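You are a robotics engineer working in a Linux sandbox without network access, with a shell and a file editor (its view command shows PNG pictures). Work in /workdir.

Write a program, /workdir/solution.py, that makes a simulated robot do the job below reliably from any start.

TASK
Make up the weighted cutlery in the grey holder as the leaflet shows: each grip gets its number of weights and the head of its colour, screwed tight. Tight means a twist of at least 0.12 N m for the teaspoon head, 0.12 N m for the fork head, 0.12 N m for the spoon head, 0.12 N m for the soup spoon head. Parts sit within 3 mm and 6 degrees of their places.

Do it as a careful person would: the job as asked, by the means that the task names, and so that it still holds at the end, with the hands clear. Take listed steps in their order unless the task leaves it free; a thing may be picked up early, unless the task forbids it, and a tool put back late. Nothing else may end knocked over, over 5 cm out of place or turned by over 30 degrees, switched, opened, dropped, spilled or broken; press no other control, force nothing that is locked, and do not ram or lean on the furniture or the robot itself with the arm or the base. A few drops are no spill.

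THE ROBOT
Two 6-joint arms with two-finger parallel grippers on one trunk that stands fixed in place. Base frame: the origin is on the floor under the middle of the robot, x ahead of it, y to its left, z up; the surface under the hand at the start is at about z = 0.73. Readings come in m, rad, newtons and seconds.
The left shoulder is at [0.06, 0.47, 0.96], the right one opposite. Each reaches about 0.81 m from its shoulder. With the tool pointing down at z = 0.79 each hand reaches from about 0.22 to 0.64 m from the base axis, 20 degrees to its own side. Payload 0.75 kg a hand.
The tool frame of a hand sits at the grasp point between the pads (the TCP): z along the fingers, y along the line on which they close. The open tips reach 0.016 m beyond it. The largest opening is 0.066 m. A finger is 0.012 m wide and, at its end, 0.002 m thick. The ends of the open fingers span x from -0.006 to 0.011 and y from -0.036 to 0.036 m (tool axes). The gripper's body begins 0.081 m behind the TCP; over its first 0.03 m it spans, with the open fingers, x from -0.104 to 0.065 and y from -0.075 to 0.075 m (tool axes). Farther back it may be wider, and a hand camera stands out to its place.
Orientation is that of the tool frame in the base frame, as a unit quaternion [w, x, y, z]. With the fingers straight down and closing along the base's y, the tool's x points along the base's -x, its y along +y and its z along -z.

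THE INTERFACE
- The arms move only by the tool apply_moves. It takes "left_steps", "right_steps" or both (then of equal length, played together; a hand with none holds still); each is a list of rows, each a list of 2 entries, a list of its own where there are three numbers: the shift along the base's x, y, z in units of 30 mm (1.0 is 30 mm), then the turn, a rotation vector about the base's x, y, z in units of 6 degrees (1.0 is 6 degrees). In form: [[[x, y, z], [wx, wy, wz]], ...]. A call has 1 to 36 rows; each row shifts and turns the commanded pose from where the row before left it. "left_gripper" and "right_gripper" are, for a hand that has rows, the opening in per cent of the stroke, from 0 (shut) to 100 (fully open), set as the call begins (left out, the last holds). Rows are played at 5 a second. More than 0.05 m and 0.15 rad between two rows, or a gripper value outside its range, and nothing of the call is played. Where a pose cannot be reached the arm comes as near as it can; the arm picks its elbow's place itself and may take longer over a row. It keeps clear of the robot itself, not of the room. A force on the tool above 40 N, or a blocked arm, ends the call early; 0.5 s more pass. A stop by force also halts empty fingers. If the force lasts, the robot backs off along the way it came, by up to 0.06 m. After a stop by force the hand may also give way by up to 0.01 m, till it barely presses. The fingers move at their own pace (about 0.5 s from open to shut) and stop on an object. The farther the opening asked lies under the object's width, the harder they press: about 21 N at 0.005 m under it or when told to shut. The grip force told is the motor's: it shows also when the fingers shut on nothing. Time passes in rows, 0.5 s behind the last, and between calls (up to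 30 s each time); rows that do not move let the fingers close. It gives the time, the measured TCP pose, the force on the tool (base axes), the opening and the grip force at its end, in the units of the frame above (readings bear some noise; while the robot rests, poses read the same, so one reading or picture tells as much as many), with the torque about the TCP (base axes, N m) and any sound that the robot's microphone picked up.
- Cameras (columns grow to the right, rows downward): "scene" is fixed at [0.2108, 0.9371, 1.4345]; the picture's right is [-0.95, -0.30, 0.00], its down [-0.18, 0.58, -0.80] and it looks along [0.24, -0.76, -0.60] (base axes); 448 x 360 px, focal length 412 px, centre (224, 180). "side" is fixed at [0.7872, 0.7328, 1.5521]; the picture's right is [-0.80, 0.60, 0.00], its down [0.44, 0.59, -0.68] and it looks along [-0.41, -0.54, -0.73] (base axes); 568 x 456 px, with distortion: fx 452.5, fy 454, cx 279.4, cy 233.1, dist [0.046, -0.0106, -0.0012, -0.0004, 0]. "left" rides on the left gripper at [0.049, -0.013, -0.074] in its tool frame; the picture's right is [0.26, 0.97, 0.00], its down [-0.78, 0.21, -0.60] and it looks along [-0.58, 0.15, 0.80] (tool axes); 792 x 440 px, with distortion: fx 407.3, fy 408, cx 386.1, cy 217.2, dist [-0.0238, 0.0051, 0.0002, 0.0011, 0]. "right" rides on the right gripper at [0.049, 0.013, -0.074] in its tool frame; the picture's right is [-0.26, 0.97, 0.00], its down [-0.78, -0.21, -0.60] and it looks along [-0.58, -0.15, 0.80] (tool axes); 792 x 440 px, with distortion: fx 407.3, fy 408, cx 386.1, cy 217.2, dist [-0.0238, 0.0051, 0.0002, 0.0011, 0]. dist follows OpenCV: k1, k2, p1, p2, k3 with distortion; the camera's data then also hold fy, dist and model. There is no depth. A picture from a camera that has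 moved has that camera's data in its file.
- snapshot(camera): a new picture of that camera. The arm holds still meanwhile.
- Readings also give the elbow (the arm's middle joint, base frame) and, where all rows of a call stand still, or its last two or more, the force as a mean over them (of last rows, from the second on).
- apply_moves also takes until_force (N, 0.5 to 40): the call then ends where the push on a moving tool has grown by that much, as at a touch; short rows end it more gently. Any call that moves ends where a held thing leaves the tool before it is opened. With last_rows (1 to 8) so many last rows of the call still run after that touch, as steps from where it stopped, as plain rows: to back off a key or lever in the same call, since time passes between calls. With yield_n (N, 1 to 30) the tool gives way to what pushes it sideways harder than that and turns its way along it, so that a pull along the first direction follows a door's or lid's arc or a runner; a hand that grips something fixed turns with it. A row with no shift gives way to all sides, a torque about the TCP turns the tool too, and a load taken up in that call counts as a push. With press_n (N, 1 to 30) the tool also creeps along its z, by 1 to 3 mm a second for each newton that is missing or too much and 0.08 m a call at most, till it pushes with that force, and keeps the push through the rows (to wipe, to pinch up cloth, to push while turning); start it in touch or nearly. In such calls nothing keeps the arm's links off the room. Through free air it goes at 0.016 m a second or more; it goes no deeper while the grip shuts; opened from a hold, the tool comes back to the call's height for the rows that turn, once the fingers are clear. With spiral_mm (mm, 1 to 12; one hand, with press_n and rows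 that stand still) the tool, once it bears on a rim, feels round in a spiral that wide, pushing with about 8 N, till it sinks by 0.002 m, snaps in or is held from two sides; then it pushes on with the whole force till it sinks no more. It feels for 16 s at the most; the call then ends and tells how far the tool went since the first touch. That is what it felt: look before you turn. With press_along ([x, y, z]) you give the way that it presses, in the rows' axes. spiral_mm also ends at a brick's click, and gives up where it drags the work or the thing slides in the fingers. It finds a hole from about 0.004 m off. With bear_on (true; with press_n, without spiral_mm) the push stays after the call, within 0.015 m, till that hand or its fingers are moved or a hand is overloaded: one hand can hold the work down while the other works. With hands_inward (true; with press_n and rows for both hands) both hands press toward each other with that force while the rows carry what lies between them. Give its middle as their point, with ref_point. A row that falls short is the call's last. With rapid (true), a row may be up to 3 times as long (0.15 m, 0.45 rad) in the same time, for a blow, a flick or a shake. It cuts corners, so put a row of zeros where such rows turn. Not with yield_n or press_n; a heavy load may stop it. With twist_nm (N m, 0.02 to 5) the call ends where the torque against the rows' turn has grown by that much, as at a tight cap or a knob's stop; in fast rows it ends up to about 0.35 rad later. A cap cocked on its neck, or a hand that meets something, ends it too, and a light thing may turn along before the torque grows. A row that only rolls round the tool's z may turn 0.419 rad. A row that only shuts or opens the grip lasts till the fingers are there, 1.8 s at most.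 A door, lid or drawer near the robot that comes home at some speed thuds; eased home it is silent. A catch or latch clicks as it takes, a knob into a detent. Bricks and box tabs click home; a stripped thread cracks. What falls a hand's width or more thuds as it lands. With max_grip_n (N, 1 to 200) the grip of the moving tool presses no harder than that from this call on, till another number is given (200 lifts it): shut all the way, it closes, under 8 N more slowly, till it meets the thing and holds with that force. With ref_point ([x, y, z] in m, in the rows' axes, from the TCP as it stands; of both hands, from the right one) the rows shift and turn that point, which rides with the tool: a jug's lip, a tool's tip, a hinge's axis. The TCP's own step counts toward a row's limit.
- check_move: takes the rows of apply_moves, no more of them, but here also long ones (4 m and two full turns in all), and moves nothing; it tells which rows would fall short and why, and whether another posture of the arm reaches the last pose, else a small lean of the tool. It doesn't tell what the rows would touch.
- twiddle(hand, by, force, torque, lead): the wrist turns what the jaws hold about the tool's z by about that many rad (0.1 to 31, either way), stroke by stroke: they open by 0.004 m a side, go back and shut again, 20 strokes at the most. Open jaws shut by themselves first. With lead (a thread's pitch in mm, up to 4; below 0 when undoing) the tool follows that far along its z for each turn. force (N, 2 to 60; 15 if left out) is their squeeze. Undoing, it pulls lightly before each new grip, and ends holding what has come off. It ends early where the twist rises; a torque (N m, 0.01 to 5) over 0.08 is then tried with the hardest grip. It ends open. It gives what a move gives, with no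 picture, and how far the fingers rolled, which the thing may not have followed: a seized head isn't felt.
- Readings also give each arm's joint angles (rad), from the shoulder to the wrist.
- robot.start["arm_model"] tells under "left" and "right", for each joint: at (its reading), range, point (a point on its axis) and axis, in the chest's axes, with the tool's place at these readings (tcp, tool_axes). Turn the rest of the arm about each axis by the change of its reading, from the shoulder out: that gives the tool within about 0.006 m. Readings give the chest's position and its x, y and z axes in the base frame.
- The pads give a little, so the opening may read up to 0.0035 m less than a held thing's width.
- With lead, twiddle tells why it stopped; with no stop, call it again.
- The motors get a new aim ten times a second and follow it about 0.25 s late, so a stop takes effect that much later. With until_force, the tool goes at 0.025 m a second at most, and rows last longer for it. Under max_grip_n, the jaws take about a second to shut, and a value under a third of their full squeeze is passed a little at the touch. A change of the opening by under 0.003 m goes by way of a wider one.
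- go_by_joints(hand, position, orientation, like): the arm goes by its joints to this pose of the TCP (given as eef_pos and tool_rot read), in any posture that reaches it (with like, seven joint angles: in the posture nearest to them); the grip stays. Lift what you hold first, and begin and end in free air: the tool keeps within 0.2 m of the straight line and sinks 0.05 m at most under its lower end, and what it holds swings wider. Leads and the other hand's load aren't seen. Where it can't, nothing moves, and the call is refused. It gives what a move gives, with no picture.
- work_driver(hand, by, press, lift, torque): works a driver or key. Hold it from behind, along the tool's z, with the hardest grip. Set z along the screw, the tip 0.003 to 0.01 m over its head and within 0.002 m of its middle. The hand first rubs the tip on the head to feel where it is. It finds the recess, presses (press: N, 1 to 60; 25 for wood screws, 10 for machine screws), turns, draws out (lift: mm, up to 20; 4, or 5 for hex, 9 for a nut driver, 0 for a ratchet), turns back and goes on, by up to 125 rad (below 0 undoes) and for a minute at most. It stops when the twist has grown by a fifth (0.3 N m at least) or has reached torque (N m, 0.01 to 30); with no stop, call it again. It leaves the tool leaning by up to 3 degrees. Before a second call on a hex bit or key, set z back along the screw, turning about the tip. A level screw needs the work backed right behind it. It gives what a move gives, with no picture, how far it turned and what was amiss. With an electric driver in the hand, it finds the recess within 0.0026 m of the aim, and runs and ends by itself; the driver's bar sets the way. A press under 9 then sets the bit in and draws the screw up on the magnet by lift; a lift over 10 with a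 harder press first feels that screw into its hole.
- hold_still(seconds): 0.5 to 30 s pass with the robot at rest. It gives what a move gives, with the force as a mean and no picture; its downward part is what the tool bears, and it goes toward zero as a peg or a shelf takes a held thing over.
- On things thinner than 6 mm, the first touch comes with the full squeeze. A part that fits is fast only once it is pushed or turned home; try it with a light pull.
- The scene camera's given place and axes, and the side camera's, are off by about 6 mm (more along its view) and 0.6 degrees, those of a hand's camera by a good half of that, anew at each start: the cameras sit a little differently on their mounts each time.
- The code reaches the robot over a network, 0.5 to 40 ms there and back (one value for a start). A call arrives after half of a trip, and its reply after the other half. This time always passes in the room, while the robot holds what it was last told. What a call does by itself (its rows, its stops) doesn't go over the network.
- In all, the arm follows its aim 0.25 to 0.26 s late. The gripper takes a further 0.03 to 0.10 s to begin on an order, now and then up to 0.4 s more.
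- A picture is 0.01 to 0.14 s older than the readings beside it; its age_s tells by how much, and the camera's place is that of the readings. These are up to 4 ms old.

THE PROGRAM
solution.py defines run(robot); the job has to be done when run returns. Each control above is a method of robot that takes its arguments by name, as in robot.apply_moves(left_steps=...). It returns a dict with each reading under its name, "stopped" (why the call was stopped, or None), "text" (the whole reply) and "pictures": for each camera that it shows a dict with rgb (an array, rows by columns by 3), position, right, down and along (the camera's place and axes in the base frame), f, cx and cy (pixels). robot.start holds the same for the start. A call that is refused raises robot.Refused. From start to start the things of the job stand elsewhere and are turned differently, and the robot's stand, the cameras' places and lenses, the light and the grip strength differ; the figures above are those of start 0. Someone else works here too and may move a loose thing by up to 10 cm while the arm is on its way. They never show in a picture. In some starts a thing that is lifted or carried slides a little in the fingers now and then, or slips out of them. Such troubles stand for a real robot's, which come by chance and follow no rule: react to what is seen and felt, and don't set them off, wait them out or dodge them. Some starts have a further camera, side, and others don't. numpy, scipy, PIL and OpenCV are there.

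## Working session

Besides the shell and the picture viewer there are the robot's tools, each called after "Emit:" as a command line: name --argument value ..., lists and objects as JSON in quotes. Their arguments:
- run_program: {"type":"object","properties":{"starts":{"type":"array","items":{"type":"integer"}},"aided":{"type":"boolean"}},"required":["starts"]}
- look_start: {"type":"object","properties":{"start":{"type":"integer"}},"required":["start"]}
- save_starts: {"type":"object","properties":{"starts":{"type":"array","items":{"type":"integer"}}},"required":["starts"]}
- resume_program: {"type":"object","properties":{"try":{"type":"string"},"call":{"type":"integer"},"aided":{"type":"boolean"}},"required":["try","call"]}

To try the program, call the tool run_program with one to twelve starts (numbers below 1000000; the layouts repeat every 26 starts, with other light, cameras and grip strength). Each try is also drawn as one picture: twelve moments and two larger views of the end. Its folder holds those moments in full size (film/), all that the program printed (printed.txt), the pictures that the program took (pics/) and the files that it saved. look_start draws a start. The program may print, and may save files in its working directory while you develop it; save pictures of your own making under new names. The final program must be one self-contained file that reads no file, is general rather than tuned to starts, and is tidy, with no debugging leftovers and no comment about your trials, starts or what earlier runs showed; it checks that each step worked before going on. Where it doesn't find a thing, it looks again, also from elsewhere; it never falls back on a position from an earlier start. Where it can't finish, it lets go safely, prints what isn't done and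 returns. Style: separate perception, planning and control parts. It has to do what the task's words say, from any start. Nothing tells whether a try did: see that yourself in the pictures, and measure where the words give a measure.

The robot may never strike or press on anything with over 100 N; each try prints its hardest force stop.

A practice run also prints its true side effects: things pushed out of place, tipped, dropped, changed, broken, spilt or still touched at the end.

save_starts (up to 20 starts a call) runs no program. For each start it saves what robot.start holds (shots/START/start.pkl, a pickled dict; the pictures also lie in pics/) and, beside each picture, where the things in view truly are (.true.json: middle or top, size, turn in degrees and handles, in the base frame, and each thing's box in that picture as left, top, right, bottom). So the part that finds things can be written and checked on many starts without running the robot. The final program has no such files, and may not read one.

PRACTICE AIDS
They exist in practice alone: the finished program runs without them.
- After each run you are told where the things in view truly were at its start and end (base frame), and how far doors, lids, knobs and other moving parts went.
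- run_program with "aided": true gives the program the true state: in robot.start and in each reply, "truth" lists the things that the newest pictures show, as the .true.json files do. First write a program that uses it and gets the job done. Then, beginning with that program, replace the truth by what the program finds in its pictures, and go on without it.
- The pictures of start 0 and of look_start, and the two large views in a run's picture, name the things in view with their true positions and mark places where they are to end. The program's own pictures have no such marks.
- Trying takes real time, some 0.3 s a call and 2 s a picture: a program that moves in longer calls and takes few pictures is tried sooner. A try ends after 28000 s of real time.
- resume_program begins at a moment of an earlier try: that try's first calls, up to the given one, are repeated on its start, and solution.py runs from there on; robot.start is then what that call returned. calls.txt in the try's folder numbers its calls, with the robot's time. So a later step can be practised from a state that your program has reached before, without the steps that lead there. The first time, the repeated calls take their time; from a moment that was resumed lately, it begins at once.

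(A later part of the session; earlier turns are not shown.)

```bash
cd /workdir && cat src/f_control.py; cat tools/dev.py | head -80; cat tmp/full.py tmp/drop.py
```

```text
# ======================================================================================
# Control
# ======================================================================================

class Setback(Exception):
    """A step did not go as planned; near tells where things may have changed."""

    def __init__(self, reason, near=None):
        super().__init__(reason)
        self.near = near


class Hand:
    """Moves one arm along paths of joint readings, and keeps track of what it holds.

    Each joint sags under its load and trails its command by a band of friction, so the command leads
    by both. The elbow sticks and jumps, so the last millimetres are left to the wrist and shoulder.
    """

    ROW_SHIFT, ROW_TURN, ROW_LIMITS = 0.03, 6 * DEG, (0.145, 0.048)
    BAND = np.array([3.0, 2.1, 3.1, 3.0, 2.5, 3.0]) * 1e-3
    BAND_PER_LOAD = np.array([0, 1.8, 1.3, 0, 0, 0]) * 1e-3
    SAG_PER_LOAD = np.array([0, 2.9, 2.7, 0, 0, 0]) * 1e-3

    def __init__(self, robot, arm):
        self.robot, self.arm, self.name = robot, arm, arm.hand
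        self.reading = robot.start
        self.aim, self.way = self.joints, np.zeros(6)
        self.command = self.command_for(self.aim, self.way)
        self.load = self.grasp = self.held = None
        self.views = deque()

    @property
    def joints(self):
        """The joint angles that give the pose as it is read, which is finer than their own reading."""
        fine = self.arm.backward(pose_read(self.reading, self.name))
        coarse = joints_read(self.reading, self.name)
        return fine if np.abs(fine - coarse).max() < 0.05 else coarse

    @property
    def tool(self):
        return self.arm.true_pose(self.joints)

    @property
    def width(self):
        return self.reading[self.name + "_grip_width"]

    @property
    def laden(self):
        """Whether the part that was taken is still between the fingers."""
        return self.load is not None and self.width > self.grasp.widths[0] / 2

    def grips(self, grasp):
        return grasp.widths[0] < self.width < grasp.widths[1]

    def command_for(self, joints, way):
        """The pose to command for a posture that each joint reaches going its way: -1, 0 or 1."""
        loads = np.zeros_like(joints)
        loads[..., [1, 2, 4]] = self.arm.loads(joints)
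        return self.arm.forward(joints + way * (self.BAND + self.BAND_PER_LOAD * np.abs(loads))
                                - self.SAG_PER_LOAD * loads)

    def send(self, poses, opening=None, **options):
        """Plays commanded poses as rows; says whether they all ran."""
        if opening is not None:
            options[self.name + "_gripper"] = float(np.clip(100 * opening / OPEN, 0, 100))
        twists = difference(poses, np.r_[self.command[None], poses[:-1]])
        pieces = (np.linalg.norm(twists.reshape(-1, 2, 3), axis=2) // self.ROW_LIMITS).max(1).astype(int) + 1
        rows = [[(twist[3:] / self.ROW_SHIFT).tolist(), (twist[:3] / self.ROW_TURN).tolist()]
                for twist in np.repeat(twists / pieces[:, None], pieces, 0)]
        self.command = poses[-1]
        for first in range(0, len(rows), 36):
            self.reading = self.robot.apply_moves(**{self.name + "_steps": rows[first:first + 36]}, **options)
            if self.reading["stopped"] or "out of reach" in self.reading["text"]:
                note("STOP", self.reading["stopped"] or "out of reach")
                self.take_over()
                return False
        return True

    def take_over(self):
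        """After a stop the robot's commanded pose is unknown: sets it anew, to hold the arm where it is."""
        self.aim, self.way = self.joints, np.zeros(6)
        self.command = self.command_for(self.aim, self.way)
        try:
            self.reading = self.robot.go_by_joints(
                hand=self.name, position=self.command[:3, 3].tolist(), like=self.reading[self.name + "_joint angles"],
                orientation=np.roll(Rotation.from_matrix(self.command[:3, :3]).as_quat(), 1).tolist())
        except self.robot.Refused as e:
            note("REFUSED", e)
            self.command = pose_read(self.reading, self.name)

    def play(self, aims, rest, **options):
        """Aims at postures row by row, then rests for some rows; says whether they all ran."""
        ways = []
        for aim in aims:
            self.way = np.where(np.abs(aim - self.aim) > 0.0005, np.sign(aim - self.aim), self.way)
            self.aim = aim
            ways.append(self.way)
        poses = self.command_for(aims, np.array(ways))
        return self.send(np.r_[poses, poses[[-1] * rest]], **options)

    def follow(self, path, pace=1.0, rest=0, **options):
        """Goes along a path that begins where the arm is; at pace 1 a row is 40 mm or 7.5 degrees."""
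        self.aim = self.joints
        path = np.r_[self.aim[None], path[1:]]
        tools = self.arm.forward(path)
        steps = np.linalg.norm(difference(tools[1:], tools[:-1]).reshape(-1, 2, 3), axis=2)
        run = np.r_[0, np.cumsum((steps / [7.5 * DEG, 0.04]).max(1))] / pace + 1e-9
        count = int(np.ceil(run[-1])) + 2 * (run[-1] > 1.5)
        speeds = np.minimum(np.minimum(np.arange(count), np.arange(count)[::-1]) + 1, 3)
        at = run[-1] * np.cumsum(speeds) / speeds.sum()
        return self.play(np.transpose([np.interp(at, run, angles) for angles in path.T]), rest, **options)

    def trace(self, tools, pace, rest=3, **options):
        """Goes through true poses of the tool; says whether it got to the end."""
        path = self.arm.joints_for(tools)
        if not np.isfinite(path[1:]).all():
            raise Setback("a pose is out of reach")
        return self.follow(path, pace, rest, **options)

    def straight(self, tool, pace=0.5, rest=3):
        if not self.trace(line(self.tool, tool, 0.005), pace, rest):
            raise Setback("the hand was stopped", self.tool[:3, 3])

    def adjust(self, change, rows=1):
        """Moves some joints on by a little and leaves the others' commands as they are."""
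        if not self.play(self.aim + np.outer(np.linspace(0, 1, rows + 1)[1:], change), 3):
            raise Setback("the hand was stopped", self.tool[:3, 3])

    def levers(self, tip):
        """Where a point of the tool is, and how it moves with each joint."""
        points, axes, _ = self.arm.chain(self.joints)
        place = carried(self.tool, tip)
        return place, np.cross(axes, place - points).T

    def line_up(self, tip, target, tolerance, tries=5):
        """Bends the wrist until the shoulder alone would lower a point of the tool onto a target.

        Gives by how much it would still miss.
        """
        for attempt in range(tries + 1):
            place, levers = self.levers(tip)
            error = target - place
            miss = np.linalg.norm(error - levers[:, 1] * error[2] / levers[2, 1])
            used = [1, 3 if np.sin(self.joints[4]) > 0.4 else 0, 4]
            change = np.zeros(6)
            change[used] = np.linalg.lstsq(levers[:, used], error, rcond=0.03)[0]
            change[1] = 0.0
            change = np.where(np.abs(change) < 0.0015, 0.0, np.clip(0.85 * change, -0.04, 0.04))
            if miss < tolerance or attempt == tries or not change.any():
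                return miss
            self.adjust(change)

    def dip(self, tip, level, press=0.0, overshoot=np.inf, tries=3):
        """Lowers a point of the tool to a level by the shoulder alone; gives by how much it stays above."""
        for attempt in range(tries + 1):
            place, levers = self.levers(tip)
            short = place[2] - level
            if -overshoot < short < 1.2 * MM or attempt == tries:
                return short
            self.adjust(np.eye(6)[1] * (short + press) / -levers[2, 1], 2)

    def home_in(self, tool, tolerance):
        """Brings the pads from nearby onto a pose."""
        pads = np.array([PAD_X, 0, 8 * MM])
        target = carried(tool, pads)
        for allowed in (tolerance, 2 * tolerance):
            self.line_up(pads, target, allowed, 2)
            self.dip(pads, target[2], overshoot=2 * MM, tries=2)

    def shut(self):
        self.send(np.array([self.command] * 4), 0.0)

    def open(self, opening):
        self.send(np.array([self.command] * 3), opening)

    def look(self):
        picture = self.robot.snapshot(camera=self.name)
        self.reading = {**self.reading, **picture}
        self.views.append(View(self.arm, self.reading, picture["pictures"][self.name]))
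        if len(self.views) > 10:
            self.views.popleft().drop_picture()
        return self.views[-1]
# ---- development only ----
import pickle, time, traceback
np.set_printoptions(precision=2, suppress=True, linewidth=200)
LOG = []; TIME_CAP = 2600
class Rec:
    def __init__(s, robot):
        s._r = robot; s.start = robot.start; s.Refused = robot.Refused; s._log('start', {}, robot.start)
    def _log(s, name, kw, r):
        d = {'time': LOG[-1]['time'] if LOG else 0, **{k: v for k, v in r.items() if k != 'pictures'}}
        d['pictures'] = {c: {**p, 'rgb': cv2.imencode('.png', p['rgb'])[1] if name == 'start' else None} for c, p in r.get('pictures', {}).items()}
        d['call'] = name; d['kw'] = kw; LOG.append(d)
    def __getattr__(s, name):
        f = getattr(s._r, name)
        def call(**kw):
            if LOG[-1]['time'] - LOG[0]['time'] > TIME_CAP: raise RuntimeError('dev time cap')
            r = f(**kw); s._log(name, kw, r); return r
        return call
def dump(**kw):
    pickle.dump(LOG, open('log.pkl', 'wb')); pickle.dump(kw, open('extra.pkl', 'wb'))
def state(w):
    return dict(things=[(t.kind, t.colour, t.pose, t.seated) for t in w.things], leaflet=w.leaflet, errors={h: a.errors for h, a in w.arms.items()})
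U = np.r_[[1 / DEG] * 3, [1000] * 3]
NOTES = []
def note(*a):
    NOTES.append(f'[{len(LOG) - 1}] ' + ' '.join(f'{x:.4g}' if isinstance(x, float) else str(x) for x in a))
    open('notes.txt', 'a').write(NOTES[-1] + '\n')
import copy, os
def save(w, name, **extra):
    """checkpoint for resume_program"""
    robots = {n: h.robot for n, h in w.hands.items()}
    class P(pickle.Pickler):
        def reducer_override(s, o):
            if isinstance(o, View):
                return (_bare, (), {k: v for k, v in o.__dict__.items() if k not in ('rgb', 'tints')})
            return NotImplemented
        def persistent_id(s, o):
            if isinstance(o, Rec): return 'robot'
            if isinstance(o, Shape): return ('shape',) + next(k for k in _KEYS if make_shape(*k) is o)
            if (isinstance(o, type) or callable(o)) and getattr(o, '__name__', None) in globals() and globals()[o.__name__] is o and getattr(o, '__module__', '') == __name__: return ('g', o.__name__)
            return None
    for h in w.hands.values(): h.reading = {k: v for k, v in h.reading.items() if k != 'pictures'}
    P(open(f'ck_{name}.pkl', 'wb')).dump((w, extra)); note('CHECKPOINT', name)
def _bare(): return View.__new__(View)
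_KEYS = [(k, c) for k in ('grip', 'head') for c in RECIPE] + [('weight', 'brass'), ('rack', 'wood'), ('holder', 'grey')]
def restore(path, robot):
    class Q(pickle.Unpickler):
        def persistent_load(s, p): return robot if p == 'robot' else make_shape(*p[1:]) if p[0] == 'shape' else globals()[p[1]]
    return Q(open(path, 'rb')).load()
def checkpoint(job, name):
    save(job, name); dump(**state(job.world))
RESUME = None
def run(robot):
    robot = Rec(robot); t0 = time.time()
    job = restore('/workdir/runs/%s/ck_%s.pkl' % RESUME, robot)[0] if RESUME else Job(robot)
    try:
        finish(job, robot)
    except Exception as e:
        print(traceback.format_exc(limit=-3) if "time cap" not in str(e) else "CAP")
    import resource
    print('real %.0f cpu %.0f mem %.0f setbacks %d' % (time.time() - t0, time.process_time(), resource.getrusage(0).ru_maxrss / 1000, sum('SETBACK' in n for n in NOTES)))
    dump(**state(job.world))
RNG = np.random.default_rng(int(time.time() * 1000) % 2 ** 31); DROPS = []
_send, _shut = Hand.send, Hand.shut
def shut(self):
    _shut(self); self.countdown = None
    kind = 'weight' if self.width < 0.02 else 'big'
    if len(DROPS) < 4 and RNG.random() < (0.08 if kind == 'weight' else 0.25): self.countdown = int(RNG.choice([0, 0, 1, 2, 2]))
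def send(self, poses, opening=None, **options):
    if getattr(self, 'countdown', None) is not None and self.load and len(poses) > 3:
        self.countdown -= 1
        if self.countdown < 0:
            self.countdown = None; k = int(RNG.integers(2, len(poses) - 1)); DROPS.append(1)
            _send(self, poses[:k]); note('DROP', self.load, self.tool[:3, 3])
            _send(self, np.r_[poses[k:k + 1], poses[[k] * 2]], self.width + 0.01); _send(self, np.array([self.command] * 3), 0.0)
            return False
    return _send(self, poses, opening, **options)
Hand.send, Hand.shut = send, shut
Job.screw = lambda *a: True
```

View /workdir/tmp/v.png

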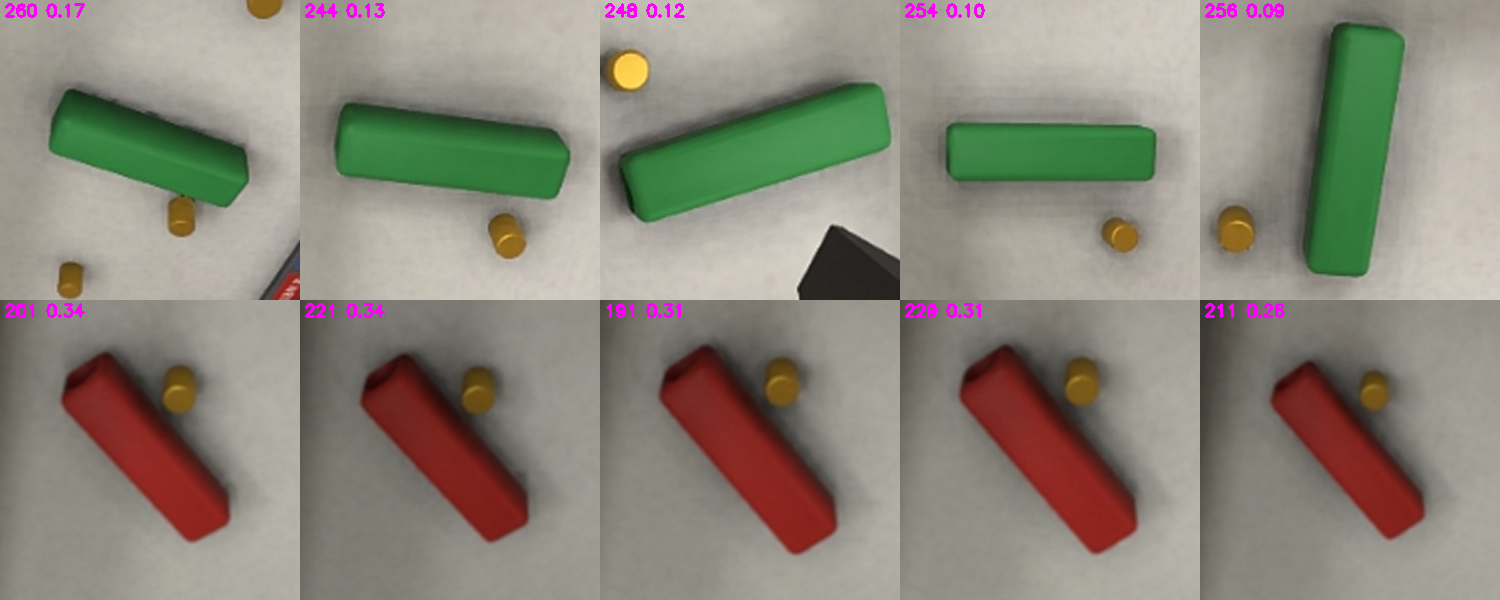

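```bash
cd /workdir && cat tmp/w10.py; cat tools/off.py; grep -n "^def \|^class \|    def " src/b_kinematics.py; sed -n '/^def tool_turn/,/^$/p' src/b_kinematics.py
```

```text
from off import *
ims=[];lab=[]
for r,col,ckn,rng in (('025_start17','green','grip3',range(213,262)),('025_start16','red','grip3',range(182,230))):
    L,X=loadrun(r); w=ck(r,ckn)[0].world; V=[]
    for i in rng:
        if L[i]['call']=='snapshot':
            c,p=pic(L[i]); v=View(w.arms[c],L[i],p); v.call=i; w.place_cameras([v]); V.append(v)
    V=[v for v in V if v.camera[2,3]>1.0]
    if r.endswith('17'): V=V[-9:]
    for t in w.loose('grip',col): w.replace(t,None)
    w.update(V[:6]); G=w.loose('grip',col); print(r,[(g.middle,g.pose[:3,2]) for g in G])
    if not G:
        G=[Thing('grip',col,pose(about(EZ,-8*DEG)@about(EY,np.pi/2),[.308-.054,.097,.744]))]
    g=G[0]; rows=[]
    for v in V:
        placed=inverse(v.camera)@g.pose
        rows.append((max(-s*placed[:3,2]@unit(carried(placed,EZ*h)) for h,s in ((0,-1),(GRIP_LENGTH,1))),v))
    for f,v in sorted(rows,key=lambda x:-x[0])[:5]:
        ims.append(crop(v,v.camera,g.pose,g.shape,75,2,items=[(g.shape,shifted(g.pose,EZ*-50))])); lab.append(f'{v.call} {f:.2f}')
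sheet(ims,5,'/workdir/tmp/v.png',1,lab)
import sys,os,time; sys.path.insert(0,'/workdir/tools'); sys.path.insert(0,'/workdir/tmp')
os.system('python3 /workdir/tools/build.py >/dev/null')
from lib import *
import sol as S
from sol import *
np.set_printoptions(precision=2,suppress=True,linewidth=200)
def baviews():
    V,X=pickle.load(open('/workdir/tmp/ba_004_start22.pkl','rb'))
    st=load(22); arms={h:Arm(h,st) for h in HANDS}; out=[]
    for v in V:
        w=View(arms[v['h']],v['d'],v['p']); w.true=pose(v['Rt'],v['tt']); w.nobs=v['nobs']; out.append(w)
    return arms,out,V[0]['d']['truth']
def draw(view,cam,items,sc=1,im=None):
    im=cv2.resize(view.rgb,None,fx=sc,fy=sc,interpolation=cv2.INTER_CUBIC) if im is None else im
    for shape,P in items:
        _,px,n,_=outline(view,shape,inverse(cam)@P)
        for a in px: 
            x,y=((a+.5)*sc-.5).round().astype(int); im[max(y-1,0):y+1,max(x-1,0):x+1]=(255,0,255)
    return im
def crop(view,cam,P,shape,half=60,sc=4,items=None):
    c=view.project(carried(inverse(cam)@P,shape.middle)); im=draw(view,cam,items or [(shape,P)],sc)
    im=np.pad(im,((half*sc,)*2,(half*sc,)*2,(0,0))); x,y=(np.clip(c,0,view.size-1)*sc).astype(int)
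    return im[y:y+2*half*sc,x:x+2*half*sc]
def fing(view): return (view.finger_solids(),np.full(4,DARK))
def compare(w,T,verbose=False):
    out=[]; used=set()
    for t in T:
        k=t['name'].split()[-1]; c=np.array(t['centre'])
        if k not in('grip','weight','head'): continue
        def cen(x): return carried(x.pose,EZ*{'grip':GRIP_LENGTH,'weight':WEIGHT_LENGTH,'head':t['size'][2]}[k]/2)
        L=[x for x in w.things if x.kind==k]
        x=min(L,key=lambda x:np.linalg.norm(cen(x)-c)) if L else None
        if x is None or np.linalg.norm(cen(x)-c)>.02: out.append(f'MISSING {t["name"]} {c}'); continue
        d=(cen(x)-c)*1000; y=wrapped(heading(x.pose[:3,0])/DEG-t['yaw'],90) if k=='grip' else 0
        if verbose or np.abs(d).max()>1.5 or abs(y)>3: out.append(f'{x} {d.round(1)} yaw {y:.0f}')
    n={k:len([x for x in w.things if x.kind==k]) for k in('grip','weight','head','rack','holder')}
    return f'{list(n.values())} lying {[str(x) for x in w.things if not x.upright]} '+'; '.join(out)
def loadrun(run):
    d=f'/workdir/runs/{run}'; L=pickle.load(open(d+'/log.pkl','rb')); last={}
    files=sorted((f for f in glob.glob(d+'/pics/*.png') if not os.path.basename(f).startswith('000')),key=lambda f:int(os.path.basename(f).split('_')[0]))
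    n=sum(p['rgb'] is None for l in L for p in l['pictures'].values()); files=iter(files[max(len(files)-n,0):])
    for i,l in enumerate(L):
        for c,p in l['pictures'].items():
            if p['rgb'] is not None: p['rgb']=cv2.imdecode(p['rgb'],1)
            else: p['file']=next(files,None)
        last={**last,**l}; L[i]=last
    return L,pickle.load(open(d+'/extra.pkl','rb'))
def pic(l):
    (c,p),=l['pictures'].items()
    if p['rgb'] is None: p['rgb']=np.array(Image.open(p['file']).convert('RGB'))
    return c,p
def runviews(run,n=None):
    L,X=loadrun(run); arms={h:Arm(h,L[0]) for h in HANDS}; V=[]
    for i,l in enumerate(L):
        if l['call']=='snapshot' and (n is None or len(V)<n):
            c,p=pic(l); v=View(arms[c],l,p); v.call=i; V.append(v)
    return L,X,arms,V
def devload():
    exec(open('/workdir/tools/dev.py').read(), S.__dict__); S.note=lambda *a: print(*a)
def ck(run,name):
    if not hasattr(S,'restore'): devload()
    return S.restore(f'/workdir/runs/{run}/ck_{name}.pkl',None)
def surveyed(run,n=16):
    L,X,arms,V=runviews(run,n); w=World(arms); w.leaflet=X['leaflet']
    cams,err=pickle.load(open(f'/workdir/tmp/cams_{run}.pkl','rb'))
    for h in HANDS: arms[h].errors=err[h]
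    for v,c in zip(V,cams): v.camera=c
    return L,X,w,V
U = np.r_[[1 / DEG] * 3, [1000] * 3]
9:def finger_bodies(width):
17:def tool_turn(azimuth, lean):
22:class Arm:
33:    def __init__(self, hand, start):
51:    def chain(self, joints):
67:    def forward(self, joints):
70:    def loads(self, joints):
78:    def joint_errors(self, joints):
83:    def true_pose(self, joints, read=None):
88:    def camera_mount(self):
91:    def camera(self, joints, read):
104:    def backward(self, tool):
119:    def joints_for(self, tool):
124:    def slack(self, joints):
131:def camera_axes(picture):
136:def joints_read(reading, hand):
140:def pose_read(reading, hand):
def tool_turn(azimuth, lean):
    """Fingers down, then leaned to point towards the azimuth; they close along a level line."""
    return about(EZ, azimuth) @ about(EY, np.pi - np.asarray(lean, float))
```

```bash
cd /workdir && for s in 16:326 18:175 19:111; do r=${s%:*}; c=${s#*:}; echo "== $r"; awk -v c=$c '{n=substr($1,2)+0; if(n>c-22 && n<c+28) print}' runs/025_start$r/notes.txt | cut -c1-150; done; cat tmp/v2.py; ./py tmp/v2.py 025_start16:326 025_start18:175 025_start19:111
```

```text
== 16
[305] open []
[307] confirm red grip True [ 0.03  0.04 -0.34  0.04 -0.04  0.05]
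[307] PLAN red grip [0.35 0.18] right lean 45 direct
[313] arrive [-0.48  0.02  0.31 -1.25  3.36  0.56]
[320] pick red grip [-1.84 -1.17  1.3  -0.89 -0.8  -2.57] width 0.027
[322] held [ 0.72 -0.28 -0.31 -0.05 -1.08  0.09]
[326] held None
[327] arrive [ 0.09 -1.5   0.54  8.55  2.58 54.87]
[332] RIM 0.1795 20.46 8 [ 3.52  4.03 12.46]
[335] held None
[336] arrive [ 0.04 -0.26  0.42  1.82  3.31 43.4 ]
[337] RIM 0.2047 19.96 8 [ 4.53  3.52 11.96]
[340] held None
[341] arrive [ 0.04 -0.35  0.42  0.32  3.61 43.22]
[344] RIM 0.6287 19.93 8 [ 6.41  3.83 11.93]
[347] held None
[348] arrive [-0.07 -0.13  0.39  1.79  3.65 42.89]
[349] RIM 0.5311 19.64 8 [ 7.54  3.68 11.64]
[350] SETBACK the red grip does not go in None
== 18
[154] arrive [-0.05 -0.09  0.47  1.74 -1.31  4.7 ]
[155] in 2.84 -0.3723 0 [ 1.63 -1.33 -0.37] [0.04 0.1  0.46] [-2.6, -3.5, 1.6]
[156] open []
[158] confirm brass weight True [-0.24  0.13  1.35 -0.71  0.53 -0.78]
[158] PLAN yellow grip [0.56 0.34] left lean 10 direct
[164] arrive [-0.06  0.18 -0.02  0.78  1.16  3.3 ]
[168] pick yellow grip [ 0.49  0.55 -0.1  -0.54  0.44 -0.24] width 0.0268
[169] DROP yellow grip [0.56 0.34 0.85]
[171] SETBACK the hand was stopped [0.56 0.34 0.85]
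[175] held None
[176] arrive [-2.05 -1.17  0.28  2.14 -9.03 24.42]
[180] STOP stopped in row 3 (left hand): the force on the tool passed its limit at 40 N (the readings are from after the stop); the commanded pose is 
[181] SETBACK the hand was stopped [0.31 0.13 0.83]
[183] held [ 0.93 -0.35  0.12  1.85 -1.27  7.85]
[185] held [ 0.04  0.01  0.17 -0.04  0.01  0.03]
[186] arrive [ 0.11  0.21 -0.25 -0.49  0.36  8.65]
[188] in 1.916 -1.029 0 [ 0.17  0.65 -1.03] [0.29 0.05 0.03] [-1.8, 2.6, 3.3]
[189] open []
[191] confirm yellow grip True [-0.02  0.02  0.43 -0.26  0.81 -0.03]
== 19
[91] held [ 0.03  0.09 -0.23  0.31 -0.23 -0.16]
[92] arrive [ 0.28 -0.27  0.22  0.87  1.13 34.33]
[95] in 0.6212 0.601 8 [-1.19  0.91 -7.4 ] [0.52 0.45 0.09] [-6.9, 5.9, 0.3]
[96] down [ 0.18 -0.31  0.36  0.47 -1.15 -0.93] [3.3, -0.5, 9.1]
[97] open []
[99] confirm green grip True [ 0.4  -0.04  0.45  0.12  0.2  -0.35]
[99] CHECKPOINT grip2
[99] PLAN blue grip [0.52 0.26] left lean 38 direct
[104] arrive [ 0.18 -0.68 -0.06  1.69 -0.45  2.02]
[109] pick blue grip [ 0.1  -0.84  0.2   0.67 -0.52  3.03] width 0.0272
[111] held None
[115] held None
[116] arrive [-1.37 -0.51  0.81  2.13 -2.87 51.45]
[119] RIM 0.2011 27.45 8 [ 5.57 -5.43 19.45]
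[122] held None
[123] arrive [-1.46 -0.78  0.69  2.69 -3.4  50.76]
[126] RIM 0.496 27.44 8 [ 4.75 -4.29 19.44]
[129] held None
[130] arrive [ 0.74 -0.14 -0.13  0.96  2.5  32.43]
[137] in 1.986 -1.72 8 [ 0.3   2.15 -9.72] [-0.11  1.15  0.11] [1.2, -1.0, 2.7]
from off import *
ims=[];lab=[]
for a in sys.argv[1:]:
    run,cs=a.split(':'); L,X=loadrun(run)
    for c in cs.split(','):
        c=max(k for k in range(1,int(c)+1) if L[k]['call']=='snapshot'); ims.append(pic(L[c])[1]['rgb']); lab.append(run[9:]+':'+str(c))
sheet(ims,3,'/workdir/tmp/v.png',0.66,lab)
```

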